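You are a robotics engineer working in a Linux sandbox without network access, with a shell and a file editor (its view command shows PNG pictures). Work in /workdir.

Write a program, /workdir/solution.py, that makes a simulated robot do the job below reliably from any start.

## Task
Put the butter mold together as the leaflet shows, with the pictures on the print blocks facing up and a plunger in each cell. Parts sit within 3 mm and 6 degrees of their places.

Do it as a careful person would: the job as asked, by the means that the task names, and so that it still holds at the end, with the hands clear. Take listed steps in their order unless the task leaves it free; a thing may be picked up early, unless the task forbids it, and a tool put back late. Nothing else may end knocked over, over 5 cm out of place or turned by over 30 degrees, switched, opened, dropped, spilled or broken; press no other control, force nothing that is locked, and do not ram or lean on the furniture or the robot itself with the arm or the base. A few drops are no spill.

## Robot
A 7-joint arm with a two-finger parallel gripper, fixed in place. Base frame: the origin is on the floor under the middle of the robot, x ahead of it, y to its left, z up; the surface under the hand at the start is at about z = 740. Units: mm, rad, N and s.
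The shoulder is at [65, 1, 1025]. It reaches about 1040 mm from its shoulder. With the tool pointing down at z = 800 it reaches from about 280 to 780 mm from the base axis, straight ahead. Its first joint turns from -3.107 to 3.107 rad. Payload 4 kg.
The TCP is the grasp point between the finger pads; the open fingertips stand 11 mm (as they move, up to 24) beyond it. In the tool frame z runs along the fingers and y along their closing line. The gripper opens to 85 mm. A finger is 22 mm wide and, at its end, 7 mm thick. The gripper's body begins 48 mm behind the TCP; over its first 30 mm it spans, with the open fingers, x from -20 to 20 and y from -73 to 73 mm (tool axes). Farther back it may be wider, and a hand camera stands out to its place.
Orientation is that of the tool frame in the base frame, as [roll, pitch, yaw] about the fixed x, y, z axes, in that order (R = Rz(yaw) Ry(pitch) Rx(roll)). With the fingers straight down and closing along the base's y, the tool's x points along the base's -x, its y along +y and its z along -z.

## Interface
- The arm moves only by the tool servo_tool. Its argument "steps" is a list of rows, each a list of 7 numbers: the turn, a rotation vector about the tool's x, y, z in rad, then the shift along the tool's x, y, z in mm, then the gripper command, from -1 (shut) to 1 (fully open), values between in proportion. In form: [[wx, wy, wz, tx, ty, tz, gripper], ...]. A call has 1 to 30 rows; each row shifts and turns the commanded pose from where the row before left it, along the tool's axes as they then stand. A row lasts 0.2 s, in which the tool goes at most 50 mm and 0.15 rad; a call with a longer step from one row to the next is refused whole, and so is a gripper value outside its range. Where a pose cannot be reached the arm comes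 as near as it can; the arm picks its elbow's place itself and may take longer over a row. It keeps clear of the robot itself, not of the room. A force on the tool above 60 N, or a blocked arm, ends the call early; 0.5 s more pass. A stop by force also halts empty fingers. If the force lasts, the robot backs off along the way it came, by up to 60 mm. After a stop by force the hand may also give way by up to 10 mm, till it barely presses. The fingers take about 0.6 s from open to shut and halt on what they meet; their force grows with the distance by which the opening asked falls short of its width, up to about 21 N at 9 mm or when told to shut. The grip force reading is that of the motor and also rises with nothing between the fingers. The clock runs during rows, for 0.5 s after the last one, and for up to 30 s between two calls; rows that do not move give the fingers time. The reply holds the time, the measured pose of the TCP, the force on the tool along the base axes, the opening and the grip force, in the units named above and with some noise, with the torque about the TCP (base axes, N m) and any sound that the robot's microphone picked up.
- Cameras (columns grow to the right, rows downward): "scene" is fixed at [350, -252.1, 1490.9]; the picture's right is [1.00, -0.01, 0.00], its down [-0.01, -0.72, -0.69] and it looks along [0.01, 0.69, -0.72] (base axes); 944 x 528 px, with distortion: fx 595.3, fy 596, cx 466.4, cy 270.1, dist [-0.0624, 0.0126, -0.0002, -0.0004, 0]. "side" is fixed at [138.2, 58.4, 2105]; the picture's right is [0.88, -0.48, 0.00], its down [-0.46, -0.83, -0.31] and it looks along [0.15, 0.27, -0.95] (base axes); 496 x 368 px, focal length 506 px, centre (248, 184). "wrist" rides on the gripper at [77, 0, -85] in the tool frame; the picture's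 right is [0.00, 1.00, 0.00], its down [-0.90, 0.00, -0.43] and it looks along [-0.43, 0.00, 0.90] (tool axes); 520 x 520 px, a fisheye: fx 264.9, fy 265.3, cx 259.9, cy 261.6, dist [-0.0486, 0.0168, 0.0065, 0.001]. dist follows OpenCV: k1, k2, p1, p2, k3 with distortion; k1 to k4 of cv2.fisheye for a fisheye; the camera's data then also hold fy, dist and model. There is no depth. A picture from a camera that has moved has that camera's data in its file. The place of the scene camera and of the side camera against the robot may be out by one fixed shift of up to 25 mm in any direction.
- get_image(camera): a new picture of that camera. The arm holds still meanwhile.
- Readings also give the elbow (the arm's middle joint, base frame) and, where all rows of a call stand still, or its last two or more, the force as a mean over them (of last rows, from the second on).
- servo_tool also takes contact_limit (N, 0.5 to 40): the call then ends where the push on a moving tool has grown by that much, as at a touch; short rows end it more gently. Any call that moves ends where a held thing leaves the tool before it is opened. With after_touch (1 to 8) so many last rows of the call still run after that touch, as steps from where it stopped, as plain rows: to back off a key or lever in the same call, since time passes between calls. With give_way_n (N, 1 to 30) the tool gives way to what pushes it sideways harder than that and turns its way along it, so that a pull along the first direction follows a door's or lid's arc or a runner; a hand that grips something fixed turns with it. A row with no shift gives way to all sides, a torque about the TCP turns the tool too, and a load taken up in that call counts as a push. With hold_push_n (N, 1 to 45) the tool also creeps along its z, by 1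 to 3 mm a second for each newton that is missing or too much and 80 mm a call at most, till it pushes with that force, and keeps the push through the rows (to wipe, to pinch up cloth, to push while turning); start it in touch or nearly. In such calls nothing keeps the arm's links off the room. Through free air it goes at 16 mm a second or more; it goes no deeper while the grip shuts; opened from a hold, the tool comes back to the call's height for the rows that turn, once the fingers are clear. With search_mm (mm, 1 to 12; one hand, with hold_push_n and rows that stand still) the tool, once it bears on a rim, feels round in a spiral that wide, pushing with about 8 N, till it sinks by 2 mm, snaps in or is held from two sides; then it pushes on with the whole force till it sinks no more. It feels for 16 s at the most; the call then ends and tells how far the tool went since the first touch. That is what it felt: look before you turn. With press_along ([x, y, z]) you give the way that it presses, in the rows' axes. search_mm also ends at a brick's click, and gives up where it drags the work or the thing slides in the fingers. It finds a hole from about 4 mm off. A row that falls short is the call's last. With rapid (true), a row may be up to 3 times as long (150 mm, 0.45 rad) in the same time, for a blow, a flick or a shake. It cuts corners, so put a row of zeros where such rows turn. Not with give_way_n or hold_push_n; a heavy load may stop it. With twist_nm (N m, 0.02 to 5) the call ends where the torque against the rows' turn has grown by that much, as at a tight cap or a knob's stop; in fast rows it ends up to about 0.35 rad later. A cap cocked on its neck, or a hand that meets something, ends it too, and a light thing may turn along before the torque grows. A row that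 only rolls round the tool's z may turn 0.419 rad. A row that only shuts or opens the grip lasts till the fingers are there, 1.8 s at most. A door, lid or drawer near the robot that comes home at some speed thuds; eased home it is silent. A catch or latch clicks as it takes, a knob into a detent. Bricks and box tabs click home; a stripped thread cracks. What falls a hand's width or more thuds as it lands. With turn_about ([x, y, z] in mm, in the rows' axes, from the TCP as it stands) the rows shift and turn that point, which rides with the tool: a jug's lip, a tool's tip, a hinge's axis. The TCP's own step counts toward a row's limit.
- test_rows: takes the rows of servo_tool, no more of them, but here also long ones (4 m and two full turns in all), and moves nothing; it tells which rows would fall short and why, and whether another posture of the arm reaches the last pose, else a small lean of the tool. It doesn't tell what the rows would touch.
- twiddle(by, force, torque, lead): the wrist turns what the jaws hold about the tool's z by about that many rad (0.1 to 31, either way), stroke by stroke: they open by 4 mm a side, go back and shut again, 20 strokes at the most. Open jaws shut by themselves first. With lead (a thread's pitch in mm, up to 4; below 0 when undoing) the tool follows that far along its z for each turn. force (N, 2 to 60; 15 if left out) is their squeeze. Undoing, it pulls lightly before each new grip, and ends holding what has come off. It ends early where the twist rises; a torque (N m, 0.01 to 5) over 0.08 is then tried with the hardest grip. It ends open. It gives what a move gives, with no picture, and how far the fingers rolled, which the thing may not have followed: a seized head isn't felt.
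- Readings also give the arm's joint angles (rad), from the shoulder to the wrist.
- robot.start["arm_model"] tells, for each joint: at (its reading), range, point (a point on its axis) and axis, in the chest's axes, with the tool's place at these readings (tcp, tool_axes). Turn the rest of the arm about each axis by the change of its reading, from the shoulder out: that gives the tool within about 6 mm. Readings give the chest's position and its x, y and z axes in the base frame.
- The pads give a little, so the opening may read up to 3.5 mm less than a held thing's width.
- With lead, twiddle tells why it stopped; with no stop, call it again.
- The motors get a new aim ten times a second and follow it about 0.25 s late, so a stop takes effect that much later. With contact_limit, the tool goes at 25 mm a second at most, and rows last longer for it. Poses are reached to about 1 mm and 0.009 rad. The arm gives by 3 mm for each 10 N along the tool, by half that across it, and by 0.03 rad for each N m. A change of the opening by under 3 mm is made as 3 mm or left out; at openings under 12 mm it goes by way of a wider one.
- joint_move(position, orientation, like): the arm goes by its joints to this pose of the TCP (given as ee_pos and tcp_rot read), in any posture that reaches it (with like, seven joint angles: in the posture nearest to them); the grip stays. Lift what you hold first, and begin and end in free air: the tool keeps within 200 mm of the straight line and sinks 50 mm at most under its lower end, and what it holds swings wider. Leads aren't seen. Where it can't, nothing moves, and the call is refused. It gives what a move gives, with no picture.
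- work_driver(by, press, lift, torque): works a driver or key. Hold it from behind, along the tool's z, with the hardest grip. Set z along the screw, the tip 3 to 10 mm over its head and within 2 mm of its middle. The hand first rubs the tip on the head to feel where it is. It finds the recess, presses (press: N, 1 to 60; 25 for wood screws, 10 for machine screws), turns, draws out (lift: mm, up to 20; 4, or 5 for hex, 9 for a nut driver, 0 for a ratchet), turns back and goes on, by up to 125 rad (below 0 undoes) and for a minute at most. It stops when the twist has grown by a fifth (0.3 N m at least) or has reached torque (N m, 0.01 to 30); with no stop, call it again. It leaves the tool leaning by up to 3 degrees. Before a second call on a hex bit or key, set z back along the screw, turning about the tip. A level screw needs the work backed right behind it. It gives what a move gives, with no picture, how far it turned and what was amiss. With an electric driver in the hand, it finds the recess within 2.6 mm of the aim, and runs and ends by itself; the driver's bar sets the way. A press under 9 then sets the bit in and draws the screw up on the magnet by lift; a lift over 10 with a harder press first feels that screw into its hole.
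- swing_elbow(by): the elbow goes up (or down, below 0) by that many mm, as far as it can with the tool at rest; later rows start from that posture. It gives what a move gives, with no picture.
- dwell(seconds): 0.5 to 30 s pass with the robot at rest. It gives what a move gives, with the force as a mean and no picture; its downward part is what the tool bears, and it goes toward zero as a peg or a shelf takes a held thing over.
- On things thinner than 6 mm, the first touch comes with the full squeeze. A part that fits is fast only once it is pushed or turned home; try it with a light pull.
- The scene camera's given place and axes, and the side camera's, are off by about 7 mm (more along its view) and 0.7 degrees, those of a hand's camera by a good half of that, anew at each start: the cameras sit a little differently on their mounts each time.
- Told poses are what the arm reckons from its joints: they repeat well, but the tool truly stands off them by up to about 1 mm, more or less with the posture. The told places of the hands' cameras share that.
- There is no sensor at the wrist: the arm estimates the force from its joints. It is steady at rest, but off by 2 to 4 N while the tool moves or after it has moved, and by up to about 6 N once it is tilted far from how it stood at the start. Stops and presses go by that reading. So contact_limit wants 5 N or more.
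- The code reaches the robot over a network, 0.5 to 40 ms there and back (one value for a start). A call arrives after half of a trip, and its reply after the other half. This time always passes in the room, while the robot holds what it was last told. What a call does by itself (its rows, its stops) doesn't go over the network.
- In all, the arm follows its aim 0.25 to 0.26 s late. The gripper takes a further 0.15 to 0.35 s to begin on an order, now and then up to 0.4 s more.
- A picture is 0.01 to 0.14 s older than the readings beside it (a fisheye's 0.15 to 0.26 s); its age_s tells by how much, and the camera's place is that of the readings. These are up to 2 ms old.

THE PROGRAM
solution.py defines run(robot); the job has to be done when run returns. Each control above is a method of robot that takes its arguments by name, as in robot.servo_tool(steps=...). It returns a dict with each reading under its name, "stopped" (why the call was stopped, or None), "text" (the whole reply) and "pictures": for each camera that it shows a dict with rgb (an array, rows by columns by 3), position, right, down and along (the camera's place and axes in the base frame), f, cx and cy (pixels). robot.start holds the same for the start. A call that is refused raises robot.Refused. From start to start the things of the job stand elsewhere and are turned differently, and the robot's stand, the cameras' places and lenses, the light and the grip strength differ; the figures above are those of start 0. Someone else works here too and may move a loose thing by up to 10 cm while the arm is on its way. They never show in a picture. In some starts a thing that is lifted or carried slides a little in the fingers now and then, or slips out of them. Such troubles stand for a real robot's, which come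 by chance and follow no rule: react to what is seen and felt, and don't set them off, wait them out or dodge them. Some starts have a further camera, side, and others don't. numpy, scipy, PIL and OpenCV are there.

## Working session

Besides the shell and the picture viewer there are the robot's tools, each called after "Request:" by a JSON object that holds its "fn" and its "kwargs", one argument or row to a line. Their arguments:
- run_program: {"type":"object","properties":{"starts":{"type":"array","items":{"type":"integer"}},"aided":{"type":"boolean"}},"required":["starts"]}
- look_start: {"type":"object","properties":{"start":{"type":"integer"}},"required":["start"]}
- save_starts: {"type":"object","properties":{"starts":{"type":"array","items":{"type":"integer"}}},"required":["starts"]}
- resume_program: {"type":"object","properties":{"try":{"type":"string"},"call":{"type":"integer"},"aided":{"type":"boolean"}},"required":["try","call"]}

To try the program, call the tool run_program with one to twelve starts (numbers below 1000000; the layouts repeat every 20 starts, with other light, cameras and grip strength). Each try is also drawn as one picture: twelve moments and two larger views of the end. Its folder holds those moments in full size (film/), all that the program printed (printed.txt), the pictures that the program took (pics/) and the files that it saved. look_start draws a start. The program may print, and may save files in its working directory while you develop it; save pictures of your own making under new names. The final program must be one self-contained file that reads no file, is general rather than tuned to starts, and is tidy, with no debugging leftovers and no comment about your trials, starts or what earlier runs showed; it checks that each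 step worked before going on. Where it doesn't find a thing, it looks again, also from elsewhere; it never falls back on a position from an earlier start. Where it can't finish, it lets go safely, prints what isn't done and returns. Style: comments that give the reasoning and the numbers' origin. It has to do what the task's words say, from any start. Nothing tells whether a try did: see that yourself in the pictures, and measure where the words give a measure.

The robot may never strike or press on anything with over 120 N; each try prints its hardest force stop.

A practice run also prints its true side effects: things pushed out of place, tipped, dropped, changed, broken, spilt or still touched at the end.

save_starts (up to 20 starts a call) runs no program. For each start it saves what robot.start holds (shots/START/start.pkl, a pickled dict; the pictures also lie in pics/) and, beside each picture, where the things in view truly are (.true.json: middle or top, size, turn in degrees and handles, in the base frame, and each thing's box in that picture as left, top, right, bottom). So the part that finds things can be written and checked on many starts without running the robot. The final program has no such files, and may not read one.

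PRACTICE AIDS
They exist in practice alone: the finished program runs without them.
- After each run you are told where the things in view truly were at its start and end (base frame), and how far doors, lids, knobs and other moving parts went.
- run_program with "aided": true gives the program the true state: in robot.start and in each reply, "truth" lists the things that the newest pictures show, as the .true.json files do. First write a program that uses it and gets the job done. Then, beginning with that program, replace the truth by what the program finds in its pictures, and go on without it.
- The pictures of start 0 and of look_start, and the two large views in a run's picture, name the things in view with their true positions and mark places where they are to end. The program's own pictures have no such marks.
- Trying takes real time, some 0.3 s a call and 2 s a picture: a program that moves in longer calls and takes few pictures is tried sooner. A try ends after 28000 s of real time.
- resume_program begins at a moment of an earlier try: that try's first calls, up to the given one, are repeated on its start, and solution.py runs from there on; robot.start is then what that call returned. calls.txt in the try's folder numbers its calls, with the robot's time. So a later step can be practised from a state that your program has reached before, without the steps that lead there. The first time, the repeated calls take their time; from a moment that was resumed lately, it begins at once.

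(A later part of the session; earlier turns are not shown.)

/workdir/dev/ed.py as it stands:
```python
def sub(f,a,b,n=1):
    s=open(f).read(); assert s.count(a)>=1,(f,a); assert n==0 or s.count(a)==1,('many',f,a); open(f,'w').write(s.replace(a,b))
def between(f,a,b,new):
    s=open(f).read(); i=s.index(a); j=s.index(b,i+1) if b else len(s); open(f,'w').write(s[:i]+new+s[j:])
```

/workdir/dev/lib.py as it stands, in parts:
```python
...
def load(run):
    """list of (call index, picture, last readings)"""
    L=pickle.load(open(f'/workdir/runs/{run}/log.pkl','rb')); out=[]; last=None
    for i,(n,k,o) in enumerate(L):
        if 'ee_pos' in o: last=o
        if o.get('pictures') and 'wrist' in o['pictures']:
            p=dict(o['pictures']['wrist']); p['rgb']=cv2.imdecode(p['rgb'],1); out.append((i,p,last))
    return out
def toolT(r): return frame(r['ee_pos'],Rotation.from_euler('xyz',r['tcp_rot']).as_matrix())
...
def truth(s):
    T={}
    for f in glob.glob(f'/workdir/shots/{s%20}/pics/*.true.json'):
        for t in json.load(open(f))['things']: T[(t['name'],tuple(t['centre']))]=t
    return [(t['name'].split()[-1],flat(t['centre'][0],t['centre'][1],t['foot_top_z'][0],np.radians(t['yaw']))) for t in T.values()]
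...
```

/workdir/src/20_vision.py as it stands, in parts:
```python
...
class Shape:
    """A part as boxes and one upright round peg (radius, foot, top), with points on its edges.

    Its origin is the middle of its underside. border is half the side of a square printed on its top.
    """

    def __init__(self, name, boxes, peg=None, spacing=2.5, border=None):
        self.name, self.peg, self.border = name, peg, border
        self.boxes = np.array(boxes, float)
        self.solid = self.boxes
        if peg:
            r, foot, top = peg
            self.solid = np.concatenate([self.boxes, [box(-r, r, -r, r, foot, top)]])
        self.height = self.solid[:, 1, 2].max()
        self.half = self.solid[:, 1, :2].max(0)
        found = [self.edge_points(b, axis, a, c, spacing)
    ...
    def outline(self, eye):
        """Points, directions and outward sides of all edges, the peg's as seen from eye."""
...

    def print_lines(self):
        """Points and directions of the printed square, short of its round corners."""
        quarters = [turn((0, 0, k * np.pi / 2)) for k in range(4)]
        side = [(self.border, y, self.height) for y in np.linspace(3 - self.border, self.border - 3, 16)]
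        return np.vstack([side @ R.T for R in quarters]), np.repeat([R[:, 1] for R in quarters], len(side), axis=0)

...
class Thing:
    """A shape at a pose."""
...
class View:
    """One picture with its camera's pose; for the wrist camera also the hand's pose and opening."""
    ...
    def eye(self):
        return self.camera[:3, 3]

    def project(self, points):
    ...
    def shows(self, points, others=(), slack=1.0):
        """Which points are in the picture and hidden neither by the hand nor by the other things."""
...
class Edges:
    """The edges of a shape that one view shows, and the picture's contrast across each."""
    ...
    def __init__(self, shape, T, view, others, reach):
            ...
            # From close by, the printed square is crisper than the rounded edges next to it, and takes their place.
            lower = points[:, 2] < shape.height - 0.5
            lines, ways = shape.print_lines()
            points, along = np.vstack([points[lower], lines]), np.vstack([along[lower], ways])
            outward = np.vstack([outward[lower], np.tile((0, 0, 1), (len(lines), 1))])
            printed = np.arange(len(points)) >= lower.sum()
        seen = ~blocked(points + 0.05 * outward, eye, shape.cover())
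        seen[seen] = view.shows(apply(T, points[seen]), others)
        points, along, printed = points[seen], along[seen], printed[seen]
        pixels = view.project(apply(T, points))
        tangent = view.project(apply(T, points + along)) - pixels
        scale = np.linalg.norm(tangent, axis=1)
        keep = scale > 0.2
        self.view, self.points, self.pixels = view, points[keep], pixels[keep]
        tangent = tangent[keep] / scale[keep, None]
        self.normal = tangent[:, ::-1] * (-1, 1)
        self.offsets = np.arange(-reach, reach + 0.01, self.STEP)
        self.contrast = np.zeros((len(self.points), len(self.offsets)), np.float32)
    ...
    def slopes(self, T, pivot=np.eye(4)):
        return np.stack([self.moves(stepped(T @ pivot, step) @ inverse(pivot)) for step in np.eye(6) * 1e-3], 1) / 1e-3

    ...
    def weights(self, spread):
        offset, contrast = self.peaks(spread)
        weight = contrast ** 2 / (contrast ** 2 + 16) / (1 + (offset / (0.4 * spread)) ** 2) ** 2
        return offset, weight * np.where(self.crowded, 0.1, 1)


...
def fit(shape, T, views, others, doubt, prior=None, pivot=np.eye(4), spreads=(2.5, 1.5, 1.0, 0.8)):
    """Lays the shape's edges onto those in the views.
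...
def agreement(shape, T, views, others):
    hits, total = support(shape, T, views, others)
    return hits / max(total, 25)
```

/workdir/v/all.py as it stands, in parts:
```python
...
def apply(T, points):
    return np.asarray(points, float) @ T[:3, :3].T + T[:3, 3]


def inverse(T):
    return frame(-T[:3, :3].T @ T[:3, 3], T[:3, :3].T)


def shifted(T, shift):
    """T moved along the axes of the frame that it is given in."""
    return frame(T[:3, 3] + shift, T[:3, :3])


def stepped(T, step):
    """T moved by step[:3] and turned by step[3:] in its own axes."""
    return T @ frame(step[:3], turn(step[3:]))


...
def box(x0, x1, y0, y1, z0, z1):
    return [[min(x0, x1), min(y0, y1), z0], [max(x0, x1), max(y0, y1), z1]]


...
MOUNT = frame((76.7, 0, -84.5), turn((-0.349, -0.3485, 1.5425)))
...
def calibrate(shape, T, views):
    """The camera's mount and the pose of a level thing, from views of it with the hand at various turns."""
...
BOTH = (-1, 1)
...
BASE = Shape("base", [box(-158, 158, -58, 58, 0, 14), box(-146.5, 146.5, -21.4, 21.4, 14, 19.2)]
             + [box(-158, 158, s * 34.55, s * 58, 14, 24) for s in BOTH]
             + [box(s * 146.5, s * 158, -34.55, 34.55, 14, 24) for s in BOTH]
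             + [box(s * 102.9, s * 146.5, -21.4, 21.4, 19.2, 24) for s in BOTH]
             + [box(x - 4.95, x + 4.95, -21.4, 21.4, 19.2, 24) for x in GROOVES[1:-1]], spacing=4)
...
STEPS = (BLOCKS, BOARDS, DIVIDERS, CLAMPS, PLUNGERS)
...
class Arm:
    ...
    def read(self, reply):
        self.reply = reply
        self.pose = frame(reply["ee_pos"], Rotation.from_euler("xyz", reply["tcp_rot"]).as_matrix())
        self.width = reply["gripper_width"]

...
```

```bash
cd /workdir && grep -A200 "^block to" runs/010_start2/dbg.txt | head -0; grep -E "EXP|in hand|^[a-z]+ to|placed|after" runs/010_start2/dbg.txt | sed 's/  */ /g' | cut -c1-110; cat runs/010_start2/time.txt
```

```text
block to 0 lean 0 heading 0.0 t 116.5 call 40
 in hand [-0.1 0.1 0. -0.2 -7.2 -0.5] 1.0 width 42.5
 after [ 0.3 0.2 -0.3 1.4 0.3 4.8] [-0.1 0.2 7. ]
 placed [ 0.6 0.2 -0. -0. -0. -1.9] 0.96
block to 1 lean 0 heading 4.71 t 144.1 call 57
 in hand [-0.2 -0.1 -0.2 0.5 13.9 0.5] 0.98 width 42.5
EXP block 0 0 [ 0.6 -0.2 -3.5] -> [ 0.3 0.7 -0.3 -3.5] [-0.4 0.8 6.2] [-50. -10. 100.]
EXP block 0 0.6 [ 0. 0. -3.5] -> [ 0.3 0.5 -0. -1.5] [-2.6 1.3 5.1] [ -50. -210. 300.]
EXP block 0 -0.6 [-0.4 -0.4 -3.5] -> [-0.6 0.6 -0.2 -1.5] [-0.7 2.4 5.8] [-170. 100. 120.]
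EXP block 0 1.2 [ 1.4 -0.4 -3.5] -> [ 1.5 0.5 -0. -3.5] STOP [-1.6 -0.8 2.5] [ -10. -310. 90.]
 in hand [-0. -0. -0.1 0.4 -1.3 0.3] 0.96 width 42.5
EXP block 0 -1.2 [-0.8 0.6 -3.1] -> [-0.4 0.5 -0.3 -3.2] [-0.7 -0.5 6.7] [10. 30. 90.]
EXP block 0 1.8 [ 2.4 0.3 -3.1] -> [ 2.6 0.6 -0.2 -3.2] [-0.8 -0.2 6.5] [100. -40. 90.]
EXP block 0 -1.8 [-0.8 0.5 -3.1] -> [-1.3 0.8 -0.5 -3.2] [-0.7 1.2 3.4] [-280. -30. -70.]
EXP block 0 2.6 [ 3. 0.3 -3.1] -> [ 2.8 0.5 -0.3 -1.1] [0. 0.9 4.6] [150. 110. 130.]
EXP block 0 -2.6 [-2.1 -0.2 -3.1] -> [-2.1 0.6 -0.3 -1.1] [-0.6 1.9 6.6] [-120. -10. 0.]
EXP block 1 0 [-0.5 -0.5 -3.2] -> [ 0.2 0.6 -0.6 -1.2] [-3.1 0. 7.4] [ 120. -190. -90.]
EXP block 1 0.6 [ 0.7 0.7 -2.1] -> [ 0.5 0.6 -0.2 -2.1] [0.2 0.5 7.2] [ 40. 150. 60.]
EXP block 1 -0.6 [-0.2 -0.9 -2.1] -> [ 0.2 -0.8 4.3 -6.2] STOP [0.2 0. 3.4] [170. -80. -70.]
 in hand [ 0.1 0. 0.1 0.4 -4. 0.4] 0.99 width 42.5
EXP block 1 1.2 [-0.1 0.9 -5.8] -> [ 0.1 0.9 -0.5 -2.8] [-1.6 1. 7.2] [-130. -200. 90.]
EXP block 1 -1.2 [ 0.4 -1.3 -2.8] -> [ 0.7 -1.4 4.3 -5.9] STOP [ 0.1 -0.6 0. ] [ 190. -230. -100.]
 in hand [-0.1 -0. -0. 0.3 6.6 -0. ] 0.98 width 42.5
EXP block 1 1.8 [ 0.4 1.9 -5.9] -> [ 1.3 1.6 -0.3 -4.8] [ 0.7 -0.2 6.6] [ 90. 210. -140.]
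EXP block 1 -1.8 [ 1.1 -1.7 -3.8] -> [ 0.8 -1.7 4.4 -3.8] STOP [-1.1 -0.5 4.7] [ 170. -160. -110.]
 in hand [ 0.1 0. 0. 0.4 -6.8 0.4] 0.97 width 42.5
EXP block 1 2.6 [ 0.6 2.5 -3.4] -> [ 0.8 1.4 -0.3 -3.5] STOP [-0.4 0.1 2.9] [ -70. -240. -130.]
 in hand [-0.1 0. -0.1 0.4 4. 0.1] 0.95 width 42.5
EXP block 1 -2.6 [ 0. -2.7 -3.4] -> [ 0.7 -2.7 4.3 -3.4] STOP [-0.9 0. 2.4] [ 210. -170. 60.]
 in hand [ 0.1 -0. 0.1 0.4 -3.6 0.3] 0.98 width 42.5
 after [ 1.2 0.4 -0.4 -2.1 2.8 -3.1] [1. 0.5 5.6]
 placed [ 0.6 -0.2 -0. -0.1 0. -6.4] 0.95
block to 2 lean 0 heading 4.71 t 244.3 call 146
 in hand [-0.2 -0.1 -0.5 0.5 1.3 0.4] 0.98 width 42.8
 after [ 0.8 0.7 -0. -1.7 5.1 1.5] [-1.1 0.3 9.7]
 placed [ 0.5 0.1 -0. -0.1 0. -1. ] 1.0
block to 3 lean 0.3 heading 4.71 t 265.8 call 163
 in hand [ 0.1 0.1 -0.6 0.1 1.4 0.6] 1.0 width 42.5
 after [ 0.7 0.4 -0.5 -3.8 0.3 -1.4] [-0.2 -0.6 6.1]
 placed [ 0.7 0.1 -0. -0. 0. 0.9] 0.89
board to 1 lean 0 heading 0.0 t 287.6 call 180
 in hand [ 0.5 0.1 0.1 -1.3 3. 0.8] 0.79 width 11.9
EXP board 0 0 [-0.3 -0.6 1.8] -> [-0.2 0.6 0.2 0.9] [-0.3 0.9 5.7] [-60. 20. 10.]
 in hand [ 0. -0. -0.2 -0.6 -2. 0.1] 0.87 width 11.9
EXP board 0 0.6 [ 1.1 -0.8 -1.1] -> [ 0. -0.2 3.8 1. ] STOP [-1.1 0.3 3. ] [140. 10. 0.]
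 in hand [ -0. -0. 0.5 -1.1 -15.7 -0.2] 0.9 width 11.9
EXP board 0 -0.6 [-0.5 -0.3 0.8] -> [ 0. 0.7 0.5 -1.2] [ 1.8 -2.3 3.6] [ 0. -50. -100.]
 in hand [-0. 0. -0.4 -1.6 10.3 -0.3] 0.9 width 11.9
EXP board 0 1.2 [ 1.6 0.4 -1.6] -> [0.3 0.6 4.6 0.4] STOP [-0.9 0.7 4. ] [ 80. -220. -100.]
 in hand [ -0.2 -0. 0.3 -1.4 -12.2 0.2] 0.88 width 11.9
EXP board 0 -1.2 [-1.6 -0.3 0.6] -> [-0.4 0.5 5. 0.6] STOP [-1.1 1.3 3. ] [-340. -210. -80.]
 in hand [ 0.3 0. -0.2 -0.7 27.8 0.2] 0.9 width 11.9
EXP board 0 1.8 [ 1.5 0. -0.2] -> [0.6 0.5 5.2 0.8] STOP [-2.5 2.3 3.4] [-230. -250. 80.]
 in hand [ -0.1 -0. 0.4 -1.1 -20.5 -0.5] 0.89 width 11.9
EXP board 0 -1.8 [-2.6 0.3 0.3] -> [-2.4 0.3 5.3 0.4] STOP [0.3 0.6 4.9] [220. 30. -20.]
 in hand [ 0.3 -0. 0.3 -0.7 16. 0.4] 0.88 width 11.9
EXP board 0 2.6 [ 2.7 -0.1 0.7] -> [2.8 0.5 5.6 0.7] STOP [-0.2 0.3 4.3] [-70. 40. 100.]
 in hand [ -0.5 -0. -0.4 -1.1 -20.7 -0.2] 0.89 width 11.9
EXP board 0 -2.6 [-2.7 -0.2 0.5] -> [-2.9 0.1 5.5 0.5] STOP [-0.5 -0.9 4.7] [320. 40. 60.]
 in hand [ 0.2 0. -0.4 -0.6 13.5 0.6] 0.95 width 11.9
EXP board 1 0 [-0.5 0.3 1. ] -> [ 0.1 0.2 -0.2 -1. ] [-1.4 1.1 6.6] [-340. -270. -110.]
 in hand [ 0.1 -0. 0.5 -0.7 8.2 -0.1] 0.96 width 11.9
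EXP board 1 0.6 [ 0. 1.2 -1. ] -> [-0.3 0.4 9.2 -0.1] STOP [-0.2 0.4 3.2] [ -70. 220. -110.]
 in hand [ 0. -0. -0. -0.6 0. 0.4] 0.94 width 11.9
EXP board 1 -0.6 [ 0.1 -0. -0.7] -> [-0.3 0.3 0.2 -0.7] [-1.3 -1.9 5.6] [ 410. -80. -120.]
 in hand [-0. -0. 0.1 -0.5 0.8 0.2] 0.94 width 11.9
EXP board 1 1.2 [ 0. 1.6 -0.5] -> [-0.2 2.3 10.3 -0.5] STOP [0.9 0.4 4.4] [ 90. -170. -180.]
 in hand [-0. 0. -0.1 -0.8 0.6 -0.1] 0.96 width 11.9
EXP board 1 -1.2 [-0.1 -0.7 -0.6] -> [-0. -0.2 0.3 -0.6] STOP [ 1.7 -0.6 5.7] [220. 340. 90.]
 in hand [ 0. -0. 0.1 -0.2 2.7 0.1] 0.93 width 11.9
EXP board 1 -1.8 [-0.2 -1.5 -0.5] -> [ 0.3 -0.1 0.5 -0.4] [-0.1 -0.3 6.2] [-200. -80. -70.]
 in hand [-0. -0. -0.2 -0.4 -2.3 0.2] 0.95 width 11.9
EXP board 1 -2.6 [-0.2 -1.9 -0.3] -> [-0.3 -0.8 0.3 1.8] [1.1 2. 6.3] [ 20. -290. -210.]
 in hand [ 0. 0. 0.1 -0.2 2.1 0.1] 0.88 width 11.9
 after [-0.2 0.3 0.2 -0.9 5.6 -0.2] [-0.6 -1.5 7.2]
 placed [ 0. 0.4 0. -0.1 0.1 -1.3] 0.95
board to 0 lean 0 heading 0.0 t 407.8 call 296
 in hand [ 0.1 0.2 -0.4 -1.4 5.9 -0.5] 0.95 width 11.9
 after [ 0.1 -0.3 0.3 -2. -1.6 -1. ] [0. 0.8 7.5]
 placed [ 0.1 -0.2 0. 0. -0.1 -1.8] 0.95
divider to 0 lean 0 heading 1.57 t 436.5 call 315
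 in hand [-0.3 0. -0.5 0.2 12.6 0.3] 0.66 width 10.1
 after [-0.7 -0.3 -1.1 4.2 3.8 -3.8] [-0.5 -0.1 7. ]
 placed [ -0.2 0.3 -0. 0. -0. -10.3] 0.68
divider to 1 lean 0 heading 1.57 t 464.2 call 332
 in hand [ -0.8 -0. -0.5 -0.1 -15.6 -0.2] 0.68 width 10.1
EXP divider 0 0 [ 0.2 -0.3 0.6] -> [-0.2 0. 37.7 0.6] [-1. -0.5 2.2] [ -40. -160. -100.]
EXP divider 0 0.6 [ 0.7 -0.7 0.6] -> [ 0.2 -0.9 38. 0.6] [1.2 0.5 1. ] [-20. 70. -20.]
EXP divider 0 -0.6 [-1. -0.3 0.6] -> [-0.4 -0.5 38.1 0.6] [-0.5 0.6 2. ] [-130. -150. -150.]
EXP divider 0 1.2 [ 1.5 -0.6 0.6] -> [ 1. -0.2 38. 0.6] [-1.3 0.1 1.9] [ -60. -210. -170.]
EXP divider 0 -1.2 [-0.9 0.2 0.6] -> [-0.2 0.4 50.6 -1.4] STOP [ 0.6 -0.4 5.1] [ -70. -190. -90.]
 in hand [ 1.8 -0.1 1.7 -0.4 -22. -0.6] 0.71 width 10.1
EXP divider 0 1.8 [ 1.9 -0.3 -0.1] -> [ 1.1 0.4 51.4 -0.1] STOP [-0.6 0.3 5.2] [ 170. -80. -240.]
 in hand [-0.3 -0. -0.1 0. 9.2 -0.1] 0.61 width 10.1
EXP divider 0 -1.8 [-1.9 -0.1 -0.3] -> [-1.8 0.9 53.4 -0.3] STOP [0.2 0.5 3.9] [ -10. 60. -130.]
 in hand [-0.1 -0. -0.9 -0. 28.2 0. ] 0.66 width 10.1
EXP divider 0 2.6 [ 2.7 -0. 1.9] -> [ 1.3 0.3 39. -0.1] [-2.6 1.4 4.1] [ 160. -200. -210.]
EXP divider 0 -2.6 [-2.6 -0.3 1.9] -> [-2.5 0.8 51.6 1.9] STOP [0.4 0.7 2.6] [-240. 30. -110.]
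 in hand [ 1.6 -0. 2.3 0. -51.5 -0. ] 0.74 width 10.1
EXP divider 1 0 [ 0. -0.2 1.6] -> [-0.4 0.1 52.4 1.6] STOP [-1.6 2. 3.3] [-280. -320. -240.]
 in hand [-1.7 0. -1.3 -0.9 23.1 -0. ] 0.69 width 10.1
EXP divider 1 0.6 [-0.1 0.9 0.8] -> [ 0.3 0.8 37.6 0.8] [0.1 1.7 3.6] [-210. -110. -120.]
EXP divider 1 -0.6 [ 0.5 -0.5 0.8] -> [ 0.3 0.3 50.8 0.8] STOP [-0.2 0.9 3. ] [-210. -130. -120.]
 in hand [-0.1 -0. -0.9 -0.5 26.6 -0.1] 0.56 width 10.1
EXP divider 1 1.2 [-0.3 0.9 1.7] -> [ 0.3 1. 38. 1.7] [ 0.8 -0.3 3.5] [-70. -60. 10.]
EXP divider 1 -1.2 [-0.1 -1. 1.7] -> [ 0.3 -1. 38.5 1.7] [-0.6 0.1 2.3] [ 50. -180. -10.]
EXP divider 1 1.8 [0.8 1.6 1.7] -> [ 0.3 1.4 38.6 1.7] [-1.5 1.2 3.2] [-120. -240. -270.]
EXP divider 1 -1.8 [ 0.4 -1.9 1.7] -> [ 0.1 -1.5 38.6 1.7] [-1.4 1.8 2.5] [-100. -310. -100.]
EXP divider 1 2.6 [-0.1 2.1 1.7] -> [ 0.1 2.3 38.1 1.7] [0.1 1.3 2.9] [-80. -30. -90.]
EXP divider 1 -2.6 [ 0.1 -2.7 1.7] -> [ 0. -2. 51. 1.7] STOP [-0.5 -0.9 3.9] [ -30. -170. -100.]
 in hand [-0.4 0.1 -0.3 -0.3 5.9 0.2] 0.67 width 10.1
 after [-0.2 0.3 -0.8 6.1 1.5 1.9] [-1.9 -0.1 7.3]
 placed [-0.1 0.8 -0. -0. -0. -9.2] 0.84
divider to 2 lean 0 heading 1.57 t 575.1 call 424
 in hand [-0.3 -0.1 -0.6 0.1 1.3 -0.5] 0.66 width 10.1
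 after [ 0.1 -0. -0.2 -3.9 -1.4 -2.7] stopped in row 21: the force on the tool [-0.5 1.5 4.3]
 placed [ 0.2 0.7 -0. 0. -0. -1.8] 0.84
divider to 3 lean 0 heading 1.57 t 602.6 call 441
 in hand [-0. -0.1 0.1 -0.1 2.3 -0.6] 0.59 width 10.1
 after [ 0.3 0.1 -0.6 -1.9 -1.7 2.2] [-1.1 -2.2 4.6]
 placed [ 0.1 0.6 -0. -0. 0. 4.9] 0.73
divider to 4 lean 0 heading 1.57 t 632.1 call 459
 in hand [-1. 0. 0.3 -0. 4.6 0. ] 0.62 width 10.1
 after [-0.4 0.1 -0.7 2.5 -1.6 -3.2] [ 0. -1.1 6.3]
 placed [-0.2 0.8 -0. 0. -0. -5.5] 0.77
clamp to 1 lean 0 heading 0.0 t 661.3 call 477
 in hand [ -0.8 0.3 -0.5 1.5 -11.5 1.5] 0.72 width 14.0
 after [ 0.3 -0.7 5.6 1.1 -4.1 -1.4] stopped in row 13: the force on the tool [-0.9 -0.3 3.4]
 in hand [ 0.1 0.1 -0.1 0.4 4.4 0.3] 0.71 width 14.0
 after [ 0.3 -1.1 5.4 1.5 1.3 -1.1] stopped in row 13: the force on the tool [-0.8 0.8 4.7]
 after [ 1.2 -2. 26.9 1.5 1.3 -1.1] stopped in row 4: the force on the tool [-0.2 0.4 2.7]
 after [-0.6 -0.4 0.4 -1.7 1.3 -1.1] [-2. -0.6 6.2]
 placed [-0.3 0. -0. -0. 0. -4.7] 0.87
clamp to 0 lean 0 heading 0.0 t 703.0 call 505
 in hand [-0.2 0. -0.1 -0.1 -5.9 -3.9] 0.83 width 14.0
EXP clamp 0 0 [-0.8 -0.1 3.3] -> [ 0.1 0.1 14.2 3.3] [ 1.1 -0.3 1.2] [120. 120. -20.]
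EXP clamp 0 0.6 [-0. 0.4 3.3] -> [ 0.6 0.3 14.7 3.3] [-0.6 1. 3.8] [-220. -150. -160.]
EXP clamp 0 -0.6 [-1.4 0.4 3.3] -> [-0.9 0.2 13.2 3.3] [-1.4 -1. 3.6] [ 80. -180. -130.]
EXP clamp 0 1.2 [0.8 0.7 3.3] -> [ 0.5 0.8 13.9 3.3] [-0.1 -1. 3. ] [ 280. -140. 50.]
EXP clamp 0 -1.2 [-2.1 0.3 3.3] -> [-1.5 0.3 14.5 3.3] [-0.2 1. 4.2] [-70. 200. -80.]
EXP clamp 0 1.8 [1. 0.3 3.3] -> [ 1. 0.2 13.9 3.3] [-0.8 0.5 2.7] [ 10. -100. -130.]
EXP clamp 0 -1.8 [-2.5 -0.1 3.3] -> [-2.6 0.5 13.8 3.3] [0.6 0.4 3. ] [ -50. -50. -200.]
EXP clamp 0 2.6 [1.3 0.1 3.3] -> [ 1.8 -0.1 13.8 3.3] [-2.9 -0.3 1.6] [-100. -490. -100.]
EXP clamp 0 -2.6 [-3.1 0.5 3.3] -> [-2.8 0.1 14.1 3.3] [0.1 0.8 3.5] [-140. -150. -150.]
EXP clamp 1 0 [-0.4 0.7 3.3] -> [-0.7 0.4 14.1 3.3] [-0.8 1.6 3.3] [-380. -320. -140.]
EXP clamp 1 0.6 [-0.6 1. 3.3] -> [-1.1 0.7 14.1 3.3] [-1.2 1.8 3.5] [-290. -180. -150.]
EXP clamp 1 -0.6 [-0.9 0. 3.3] -> [-1. -0.2 14.5 3.3] [0.6 0.3 3. ] [-80. 60. -30.]
EXP clamp 1 1.2 [-0.3 1.1 3.3] -> [-0.7 1.4 13.4 3.3] [-2.7 1.2 3.1] [-200. -430. 20.]
EXP clamp 1 -1.2 [-0.7 -0.6 3.3] -> [-0.5 -0.4 14.4 3.3] [0.4 0. 3.1] [-110. -150. 10.]
EXP clamp 1 1.8 [-1. 2.1 3.3] -> [-1. 1.9 14.3 3.3] [0. 0.7 2.6] [ 100. -190. -120.]
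EXP clamp 1 -1.8 [-1.2 -1.6 3.3] -> [-1. -1.1 14.4 4.3] [-1.1 1. 4.3] [-270. -160. -120.]
EXP clamp 1 2.6 [-0.6 2.7 3.3] -> [-0.3 2.8 14.5 1.3] [-0.2 0.5 4.2] [ 150. -150. -350.]
EXP clamp 1 -2.6 [-0.6 -3. 1.3] -> [-0.4 -3.1 21.5 1.3] STOP [-0.6 0.5 4.7] [-110. -120. -180.]
 in hand [-0. 0.2 -0.3 1.7 10.8 7.3] 0.8 width 14.0
 after [ 0. -1.2 5.4 5.2 -0.4 0.6] stopped in row 13: the force on the tool [-1.1 0.7 3.4]
 in hand [ 0.1 0.2 0.6 1.2 -3.6 -3.5] 0.8 width 14.0
 after [ 0.3 -0.6 6.8 1.3 2. -2.9] stopped in row 12: the force on the tool [-1.7 0.7 2.3]
 after [ 1.5 -0.9 6.6 1.3 1. -2.9] stopped in row 12: the force on the tool [0.1 1.1 3.6]
 after [-0.5 -0.9 0.8 -0.7 1. -2.9] [-2.8 0. 7.2]
 placed [-0.6 -0.5 -0. -0. 0.1 -3.5] 0.87
plunger to 0 lean 0 heading 5.89 t 819.8 call 589
 in hand [0.8 0. 0.7 0.4 3. 1.6] 1.0 width 15.8
 after [ 0.3 -0.6 0.7 -2.4 2.6 1.6] [-1.3 0.3 7.8]
 placed [ 0.3 -0.4 0. -0.1 0. 3.1] 0.75
plunger to 1 lean 0 heading 4.71 t 847.2 call 606
 in hand [ 0.1 0. -0. 0.3 0.5 -5.2] 0.74 width 15.8
EXP plunger 0 0 [ 0.2 0.1 -3.6] -> [ 0.7 0.1 37.2 -3.6] [-2.1 0.9 2.3] [-140. -300. -100.]
EXP plunger 0 0.6 [ 0.5 0.4 -3.6] -> [ 0.7 0.3 37.6 -3.6] [ 0.1 -0.2 1.9] [-70. 100. 50.]
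EXP plunger 0 -0.6 [-1. 0.2 -3.6] -> [-0.6 0.3 36.9 -3.6] [-0.9 0.4 3.4] [-150. -190. -70.]
EXP plunger 0 1.2 [ 1.4 0.3 -3.6] -> [ 1.6 0.3 37.2 -3.6] [-2.8 -0.9 1.6] [ 50. -400. -170.]
EXP plunger 0 -1.2 [-0.6 -0.2 -3.6] -> [-1.3 0.4 37.8 -3.6] [-0.4 1.7 1.8] [-350. -100. -110.]
EXP plunger 0 1.8 [ 1.9 0.4 -3.6] -> [ 1.9 0.3 37.2 -3.6] [-0.8 -0.5 1.4] [ 160. -160. -170.]
EXP plunger 0 -1.8 [-1.2 0.1 -3.6] -> [-2.1 0.6 37.4 -3.6] [ 0.3 -0.2 2.7] [-20. 80. -70.]
EXP plunger 0 2.6 [ 2.9 0.1 -3.6] -> [ 2.6 -0.1 37. -3.6] [-2.1 0. 3.5] [ -20. -500. -60.]
EXP plunger 0 -2.6 [-2.3 0.4 -3.6] -> [-2.8 0.6 38. -3.6] [-1.7 1.3 2.1] [-250. -330. -60.]
EXP plunger 1 0 [ 0.6 0.6 -3.6] -> [ 0.1 0.2 37.6 -3.6] [-1. 1. 1.4] [-110. -270. -20.]
EXP plunger 1 0.6 [ 0.2 0.3 -3.6] -> [ 0.4 0.8 37.7 -3.6] [-0.6 0.1 1.8] [ 30. -150. -180.]
EXP plunger 1 -0.6 [ 0.3 -0.4 -3.6] -> [ 0.3 -0.5 37.1 -3.6] [-1. 0.8 5. ] [-210. -260. 0.]
EXP plunger 1 1.2 [ 0.1 0.9 -3.6] -> [-0.1 1.2 37.4 -3.6] [0. 1.6 1.9] [-310. -10. 40.]
EXP plunger 1 -1.2 [ 0.3 -0.8 -3.6] -> [ 0.6 -0.8 37.6 -3.6] [0.8 1.5 2.4] [-270. 20. -130.]
EXP plunger 1 1.8 [ 0. 1.8 -3.6] -> [ 0.2 1.3 37.6 -3.6] [0.2 0.2 2.8] [-110. -180. -80.]
EXP plunger 1 -1.8 [-0.2 -1.8 -3.6] -> [ 0.3 -1.1 37.2 -3.6] [-1.1 1. 2.6] [-170. 30. -230.]
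EXP plunger 1 2.6 [-0. 2.8 -3.6] -> [ 0.6 1.8 37.9 -3.6] [ 1.1 -2.3 1.9] [ 140. -210. -210.]
EXP plunger 1 -2.6 [ 0.1 -2.3 -3.6] -> [ 0.1 -1.8 38.1 -3.6] [-1.8 2.5 4.4] [ 10. 40. -250.]
 after [ 0.1 0.2 -0.5 2.1 -1.9 -3.6] [-0.2 0.5 4.2]
 placed [ 0.4 0. -0. 0.1 0.2 10.1] 0.78
plunger to 3 lean 0 heading 5.11 t 948.4 call 677
 in hand [ -0.7 0.1 -0.5 0.7 -10.2 -2.9] 0.83 width 15.8
 after [ 0.2 0.1 -1.1 0.3 -0.1 2.8] [-1.3 1.8 5.9]
 placed [ 0.5 -1.3 -0. 0. -0. 3. ] 0.74
plunger to 2 lean 0.15 heading 0.39 t 974.4 call 694
 in hand [0. 0. 0.1 0.1 3. 3.4] 0.91 width 15.8
 after [ 0.1 0.4 -0.5 -0.9 1.4 0.2] [-1.7 -1.6 6.5]
 placed [ 1.1 0.9 -0. 0.1 0. 6.3] 0.82
568 s real, 58 s cpu
```

View /workdir/runs/010_start2/film.png

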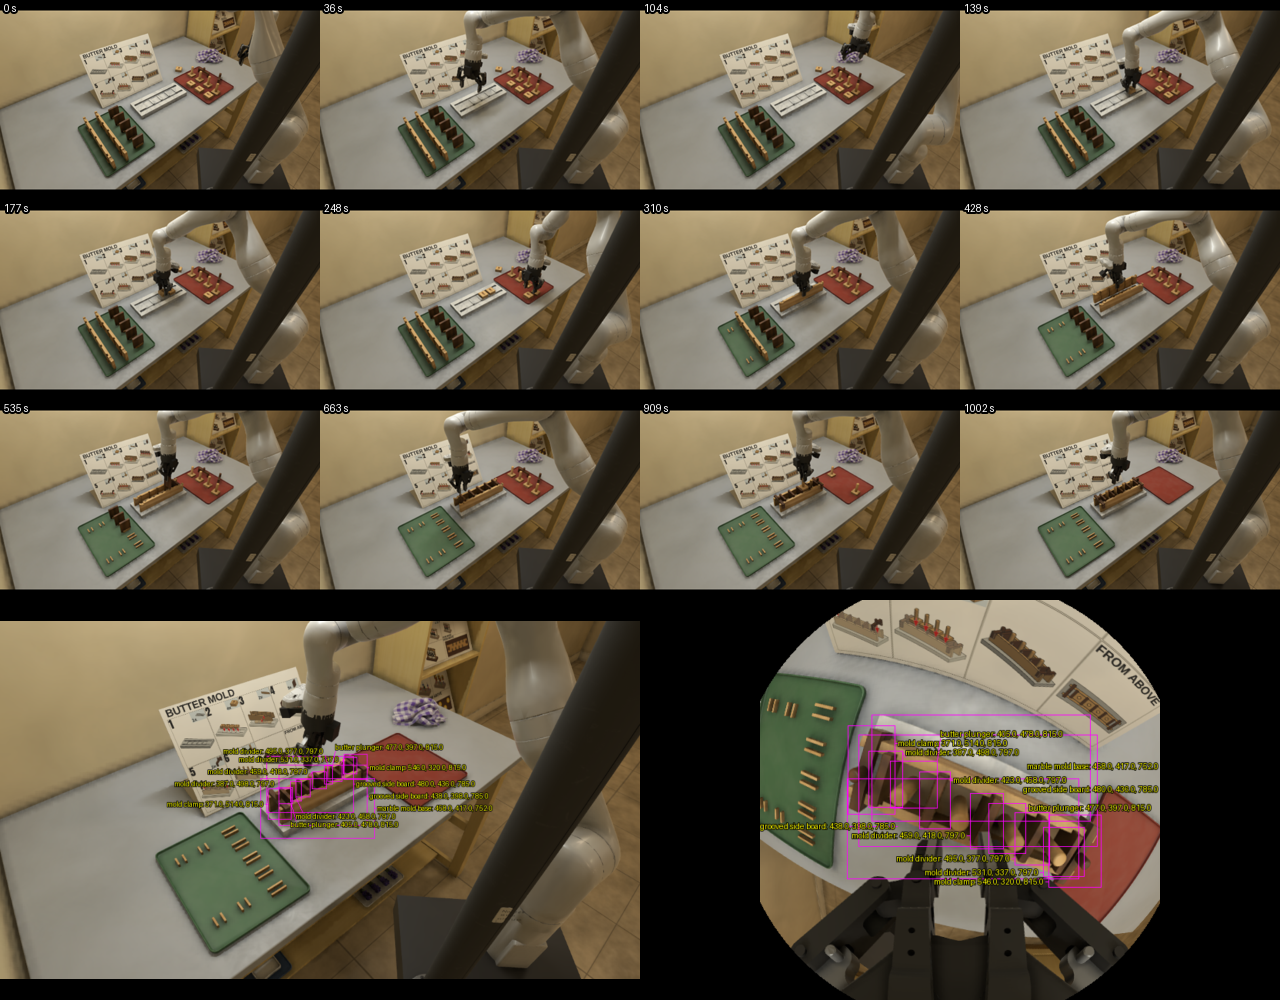

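```bash
cd /workdir && cat dev/shape.py; python3 - <<'E'
import json,glob,collections
D=collections.defaultdict(collections.Counter)
for f in glob.glob('/workdir/shots/*/pics/*.true.json'):
    for t in json.load(open(f))['things']:
        D[t['name']][(tuple(t['size']),t['foot_top_z'][1]-t['foot_top_z'][0])]+=1
for k,v in D.items(): print(k,v.most_common(3))
print(json.load(open(f))['things'][3])
E
```

```text
import sys; sys.path.insert(0,'/workdir/dev')
src=open('/workdir/dev/cal.py').read().split("if __name__")[0]; exec(src)
from scipy.spatial import cKDTree
import inspect
D0={k:v.default for k,v in inspect.signature(make_shapes).parameters.items()}
def shapefit(name,keys,obs,D,spreads=(2,2,1.5,1.5,1,1,1)):
    # obs: list of [T, views, others]
    D=dict(D)
    for spread in spreads:
        sh=make_shapes(**D)[name]; per=[make_shapes(**{**D,k:D[k]+1e-4})[name] for k in keys]
        n=len(keys); N=n+6*len(obs); H=np.eye(N)*1e-2; g=np.zeros(N)
        for j,(T,vs,others) in enumerate(obs):
            idx=np.r_[np.arange(n),n+6*j+np.arange(6)]
            H[idx[-4:-1],idx[-4:-1]]+=np.array([1e3,1e5,1e5])
            for v in vs:
                e=Edges(sh,T,v,others,int(2.5*spread)+1)
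                if len(e.points)<10: continue
                o,w=e.weights(spread); eye=apply(inverse(T),v.eye); p0=sh.outline(eye)[0]; ii=cKDTree(p0).query(e.points)[1]
                cols=[]
                for s in per:
                    p1=s.outline(eye)[0]
                    d=(p1[cKDTree(p1).query(e.points)[1]]-e.points); d[np.linalg.norm(d,axis=1)>1e-3]=0
                    cols.append(((v.project(apply(T,e.points+d))-e.pixels)*e.normal).sum(1)/1e-4)
                J=np.c_[np.array(cols).T,e.slopes(T)]
                H[np.ix_(idx,idx)]+=J.T@(J*w[:,None]); g[idx]+=J.T@(o*w)
        d=np.linalg.solve(H,g)
        for i,k in enumerate(keys): D[k]+=d[i]
        for j,ob in enumerate(obs): ob[0]=stepped(ob[0],d[n+6*j:n+6*j+6])
    print(name,{k:round(float(D[k]),2) for k in keys})
    return D
if __name__=='__main__':
  ims=[]
  for run in ('005_start0','005_start5','005_start12'):
    views,vs,T,mount=prep(run,0); tr=truth(int(run.split('start')[1])); dz=T[2,3]-740
    shapefit('base',['slot_in','slot_out','slot_end','pocket','pitch','rib','last','bw'],[[T,vs,()]],D0,(1.5,1,1,1))
    things=[(S[n],shifted(T,(0,0,dz))) for n,T in tr if n!='base']
    def near(T): return [v for v in views[15:] if np.linalg.norm(v.eye-T[:3,3])<240]
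    for i,(sh,T) in enumerate(things):
        o=things[:i]+things[i+1:]
        if near(T): things[i]=(sh,fit(sh,T,near(T),o,(2,2,.1,.001,.001,.02))[0])
    for name,keys in (('board',['pitch','groove','land','notch0','notch1','notch','sl','st','sh']),('divider',['dt','dw','dh']),('block',['kw','kh']),('clamp',['leg','bar0','bar1','knob','cw','ct','ch']),('plunger',['foot','handle','pw','ph'])):
        obs=[[T,near(T),things[:i]+things[i+1:]] for i,(sh,T) in enumerate(things) if sh.name==name and near(T)]
        D=shapefit(name,keys,obs,D0)
        if run.endswith('12') and name in('clamp','plunger','board'):
            for v in sorted(obs[0][1],key=lambda v:np.linalg.norm(v.eye-obs[0][0][:3,3]))[1:4]: ims.append(draw(v,[(make_shapes(**D)[name],obs[0][0])],obs[0][2],3,600))
  sheet(ims,3)
marble mold base [(((316.0, 116.0, 24.0), 24.0), 60)]
print block [(((42.0, 42.0, 20.0), 20.0), 240)]
grooved side board [(((292.0, 12.0, 62.0), 62.0), 120)]
mold divider [(((10.0, 53.0, 66.0), 66.0), 300)]
mold clamp [(((14.0, 87.0, 54.0), 54.0), 81), (((14.0, 87.0, 54.0), 58.0), 39)]
butter plunger [(((42.0, 42.0, 72.0), 72.0), 120)]
{'name': 'print block', 'centre': [578.0, 274.0, 754.0], 'size': [42.0, 42.0, 20.0], 'yaw': -45.0, 'tilt': 0, 'foot_top_z': [744.0, 764.0], 'box': [471, 183, 496, 205]}
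```

```bash
cd /workdir && export OMP_NUM_THREADS=1 OPENBLAS_NUM_THREADS=1 && python3 - <<'E'
exec(open('dev/ed.py').read())
f='src/20_vision.py'
sub(f,'''    Its origin is the middle of its underside. border is half the side of a square printed on its top.
    """

    def __init__(self, name, boxes, peg=None, spacing=2.5, border=None):
        self.name, self.peg, self.border = name, peg, border''','''    Its origin is the middle of its underside. rounding is the radius of its edges, and border is
    half the side of a square printed on its top.
    """

    def __init__(self, name, boxes, peg=None, spacing=2.5, rounding=0.0, border=None):
        self.name, self.peg, self.rounding, self.border = name, peg, rounding, border''')
sub(f,'''    def print_lines(self):''','''    def rounded(self, points, along, outward, eye):
        """Where rounded edges show: at the outline where only one of their faces is seen, else midway."""
        corner = (outward ** 2).sum(1, keepdims=True) > 1.5
        side = np.cross(along, eye - points)
        side *= np.sign((side * outward).sum(1, keepdims=True)) / (np.linalg.norm(side, axis=1, keepdims=True) + 1e-9)
        normal = np.where((side * outward).sum(1, keepdims=True) > 1, side, outward / np.sqrt(2))
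        return points + corner * self.rounding * (normal - outward)

    def print_lines(self):''')
sub(f,'''        points, along, printed = points[seen], along[seen], printed[seen]
''','''        points, along, printed = shape.rounded(points, along, outward, eye)[seen], along[seen], printed[seen]
''')
E
cat > dev/shape.py <<'E'
exec(open('/workdir/dev/lib.py').read())
D0=dict(br=.1,bl=158,bw=58,slot_in=21.4,slot_out=34.55,slot_end=146.5,last=102.9,rib=4.95,pocket=19.2,pitch=54,
 sr=.5,st=6,sl=146,sh=62,groove=1,cell=21.55,land=113.45,notch0=123.1,notch1=138.3,notch=56,
 dr=1,dt=5,dw=26.4,dh=66, kr=1,kw=21,kh=20,border=18.5,
 cr=.8,ct=7,cw=43.5,leg=34.5,bar0=22,bar1=34,knob=7,ch=54, pr=.8,pw=21,foot=14,handle=8,ph=72)
def make(name,D):
    g=type('D',(),D); G=g.pitch*np.arange(-2,3); C=g.pitch*(np.arange(4)-1.5)
    if name=='base': return Shape("base", [box(-g.bl, g.bl, -g.bw, g.bw, 0, 14), box(-g.slot_end, g.slot_end, -g.slot_in, g.slot_in, 14, g.pocket)]
             + [box(-g.bl, g.bl, s * g.slot_out, s * g.bw, 14, 24) for s in BOTH]
             + [box(s * g.slot_end, s * g.bl, -g.slot_out, g.slot_out, 14, 24) for s in BOTH]
             + [box(s * g.last, s * g.slot_end, -g.slot_in, g.slot_in, g.pocket, 24) for s in BOTH]
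             + [box(x - g.rib, x + g.rib, -g.slot_in, g.slot_in, g.pocket, 24) for x in G[1:-1]], spacing=4.1,rounding=g.br)
    if name=='board': return Shape("board", [box(-g.notch0, g.notch0, -g.st, g.groove, 0, g.sh)]
              + [box(x - g.cell, x + g.cell, g.groove, g.st, 0, g.sh) for x in C]
              + [box(s * g.land, s * g.notch0, g.groove, g.st, 0, g.sh) for s in BOTH]
              + [box(s * g.notch0, s * g.notch1, -g.st, g.st, 0, g.notch) for s in BOTH]
              + [box(s * g.notch1, s * g.sl, -g.st, g.st, 0, g.sh) for s in BOTH], spacing=2.03,rounding=g.sr)
    if name=='divider': return Shape("divider", [box(-g.dt, g.dt, -g.dw, g.dw, 0, g.dh)], spacing=1.93,rounding=g.dr)
    if name=='block': return Shape("block", [box(-g.kw, g.kw, -g.kw, g.kw, 0, g.kh)], border=g.border,rounding=g.kr,spacing=2.43)
    if name=='clamp': return Shape("clamp", [box(-g.ct, g.ct, -g.cw, g.cw, g.bar0, g.bar1)]
              + [box(-g.ct, g.ct, s * g.leg, s * g.cw, 0, g.bar0) for s in BOTH], peg=(g.knob, g.bar1, g.ch), spacing=1.93,rounding=g.cr)
    if name=='plunger': return Shape("plunger", [box(-g.pw, g.pw, -g.pw, g.pw, 0, g.foot)], peg=(g.handle, g.foot, g.ph),rounding=g.pr,spacing=2.43)
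def pts(s,eye):
    p,a,o=s.outline(eye); p=s.rounded(p,a,o,eye)
    return np.vstack([p,s.print_lines()[0]]) if s.border else p
def shapefit(name,keys,obs,D,spreads=(2,1.5,1.5,1,1,1)):
    D=dict(D)
    for spread in spreads:
        sh=make(name,D); per=[make(name,{**D,k:D[k]+1e-4}) for k in keys]
        n=len(keys); N=n+6*len(obs); H=np.eye(N)*1e-2; g=np.zeros(N)
        for j,(T,vs,others) in enumerate(obs):
            idx=np.r_[np.arange(n),n+6*j+np.arange(6)]
            H[idx[-4:-1],idx[-4:-1]]+=np.array([1e4,1e6,1e6])
            for v in vs:
                e=Edges(sh,T,v,others,int(2.5*spread)+1)
                if len(e.points)<10: continue
                o,w=e.weights(spread); eye=apply(inverse(T),v.eye); cols=[]
                for s in per:
                    p1=pts(s,eye)
                    d=(p1[cKDTree(p1).query(e.points)[1]]-e.points); d[np.linalg.norm(d,axis=1)>1e-3]=0
                    cols.append(((v.project(apply(T,e.points+d))-e.pixels)*e.normal).sum(1)/1e-4)
                J=np.c_[np.array(cols).T,e.slopes(T)]
                H[np.ix_(idx,idx)]+=J.T@(J*w[:,None]); g[idx]+=J.T@(o*w)
        d=np.linalg.solve(H,g)
        for i,k in enumerate(keys): D[k]+=d[i]
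        for j,ob in enumerate(obs): ob[0]=stepped(ob[0],d[n+6*j:n+6*j+6])
    print(name,len(obs),{k:round(float(D[k]),2) for k in keys},'agree',round(np.mean([agreement(make(name,D),*ob) for ob in obs]),2))
    return D
for run in ('005_start0','005_start5','005_start12','010_start2'):
    s=int(run.split('start')[1]); tr=truth(s)
    views=[View(p,toolT(r)@MOUNT,toolT(r),r['gripper_width']) for i,p,r in load(run)]
    Tb=[T for n,T in tr if n=='base'][0]
    vs=[v for v in views[1:15 if run<'01' else 11] if v.shows(Tb[None,:3,3])[0] and np.linalg.norm(v.eye-Tb[:3,3])<520]
    mount,Tb=calibrate(BASE,Tb,vs); dz=Tb[2,3]-740; print(run,len(vs),dz)
    for v in views: v.camera=v.tool@mount
    shapefit('base',['br','bl','bw','slot_in','slot_out','slot_end','pocket','pitch','rib','last'],[[Tb,[v for v in vs if np.linalg.norm(v.eye-Tb[:3,3])<330],()]],D0,(1.5,1,1,1))
    things=[(make(n,D0),shifted(T,(0,0,dz))) for n,T in tr if n!='base']
    def near(T,sh):
        if run<'01': return [v for v in views[15:] if np.linalg.norm(v.eye-T[:3,3])<240]
        return [v for v in views[11:] if np.linalg.norm(v.tool[:2,3]-T[:2,3])<25 and v.width>[k.width for k in STEPS if k.name==sh.name][0]+8 and v.tool[2,3]<900]
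    O=lambda i:[Thing(*t) for j,t in enumerate(things) if j!=i]
    for i,(sh,T) in enumerate(things):
        if near(T,sh): things[i]=(sh,max([fit(sh,stepped(T,(0,0,0,0,0,a)),near(T,sh),O(i),(2,2,.1,.001,.001,.02)) for a in (0,np.pi)],key=lambda f:f[1])[0])
    for name,keys in (('board',['sr','pitch','groove','cell','land','notch0','notch1','notch','sl','st','sh']),('divider',['dr','dt','dw','dh']),('block',['kr','kw','kh','border']),('clamp',['cr','leg','bar0','bar1','knob','cw','ct','ch']),('plunger',['pr','foot','handle','pw','ph'])):
        obs=[[T,near(T,sh),O(i)] for i,(sh,T) in enumerate(things) if sh.name==name and near(T,sh)]
        if obs: D=shapefit(name,keys,obs,D0)
E
python3 dev/shape.py
```

```text
005_start0 14 -0.46264484132632333
base 1 {'br': 0.08, 'bl': 158.07, 'bw': 57.96, 'slot_in': 21.43, 'slot_out': 34.5, 'slot_end': 146.47, 'pocket': 19.3, 'pitch': 54.02, 'rib': 4.82, 'last': 103.12} agree 0.98
board 2 {'sr': 0.74, 'pitch': 54.0, 'groove': 1.22, 'cell': 21.78, 'land': 113.23, 'notch0': 123.42, 'notch1': 138.29, 'notch': 56.32, 'sl': 145.9, 'st': 6.11, 'sh': 62.49} agree 0.87
divider 5 {'dr': 2.29, 'dt': 5.06, 'dw': 26.28, 'dh': 66.31} agree 0.77
block 4 {'kr': 0.97, 'kw': 21.17, 'kh': 19.73, 'border': 18.31} agree 0.88
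clamp 2 {'cr': 1.03, 'leg': 34.22, 'bar0': 22.87, 'bar1': 34.24, 'knob': 6.75, 'cw': 43.37, 'ct': 6.99, 'ch': 53.32} agree 0.86
plunger 2 {'pr': 0.27, 'foot': 13.46, 'handle': 7.92, 'pw': 20.86, 'ph': 70.82} agree 0.86
005_start5 14 -0.6647106628014399
base 1 {'br': -0.07, 'bl': 158.05, 'bw': 57.89, 'slot_in': 21.38, 'slot_out': 34.62, 'slot_end': 146.73, 'pocket': 19.07, 'pitch': 53.97, 'rib': 4.84, 'last': 103.03} agree 0.99
board 2 {'sr': 0.99, 'pitch': 53.83, 'groove': 1.2, 'cell': 21.68, 'land': 112.99, 'notch0': 123.28, 'notch1': 138.02, 'notch': 56.37, 'sl': 145.79, 'st': 6.1, 'sh': 62.37} agree 0.94
divider 5 {'dr': 2.28, 'dt': 5.06, 'dw': 26.43, 'dh': 66.42} agree 0.81
block 3 {'kr': -0.33, 'kw': 20.88, 'kh': 19.76, 'border': 18.35} agree 0.92
clamp 2 {'cr': 0.65, 'leg': 34.56, 'bar0': 22.54, 'bar1': 34.21, 'knob': 6.82, 'cw': 43.39, 'ct': 6.9, 'ch': 52.97} agree 0.87
plunger 2 {'pr': 0.64, 'foot': 13.77, 'handle': 7.93, 'pw': 20.8, 'ph': 70.96} agree 0.93
005_start12 14 -0.9416972143980047
base 1 {'br': -0.26, 'bl': 157.87, 'bw': 57.81, 'slot_in': 21.35, 'slot_out': 34.69, 'slot_end': 146.78, 'pocket': 19.03, 'pitch': 53.99, 'rib': 4.81, 'last': 103.06} agree 0.99
board 2 {'sr': 0.78, 'pitch': 53.92, 'groove': 1.12, 'cell': 21.61, 'land': 113.18, 'notch0': 123.37, 'notch1': 138.29, 'notch': 55.95, 'sl': 145.93, 'st': 6.05, 'sh': 62.18} agree 0.93
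divider 5 {'dr': 2.48, 'dt': 5.08, 'dw': 26.47, 'dh': 66.69} agree 0.82
block 4 {'kr': 1.17, 'kw': 21.14, 'kh': 20.28, 'border': 18.29} agree 0.92
clamp 2 {'cr': 1.05, 'leg': 34.71, 'bar0': 22.53, 'bar1': 34.33, 'knob': 6.82, 'cw': 43.54, 'ct': 7.12, 'ch': 53.21} agree 0.87
plunger 2 {'pr': 0.6, 'foot': 13.77, 'handle': 7.93, 'pw': 20.74, 'ph': 70.91} agree 0.93
010_start2 9 0.392830184935292
base 1 {'br': -0.37, 'bl': 157.89, 'bw': 57.87, 'slot_in': 21.33, 'slot_out': 34.63, 'slot_end': 146.43, 'pocket': 19.16, 'pitch': 53.97, 'rib': 4.74, 'last': 103.13} agree 0.98
board 2 {'sr': 0.95, 'pitch': 54.13, 'groove': 1.07, 'cell': 22.01, 'land': 113.03, 'notch0': 123.31, 'notch1': 138.16, 'notch': 54.58, 'sl': 146.02, 'st': 6.09, 'sh': 62.36} agree 0.77
divider 5 {'dr': 2.63, 'dt': 4.88, 'dw': 26.18, 'dh': 67.23} agree 0.82
block 4 {'kr': 2.13, 'kw': 21.41, 'kh': 20.14, 'border': 18.33} agree 0.94
clamp 2 {'cr': 1.89, 'leg': 34.32, 'bar0': 22.4, 'bar1': 34.01, 'knob': 6.85, 'cw': 43.69, 'ct': 7.47, 'ch': 54.78} agree 0.68
plunger 2 {'pr': -0.55, 'foot': 12.21, 'handle': 7.95, 'pw': 20.73, 'ph': 69.37} agree 0.91
```

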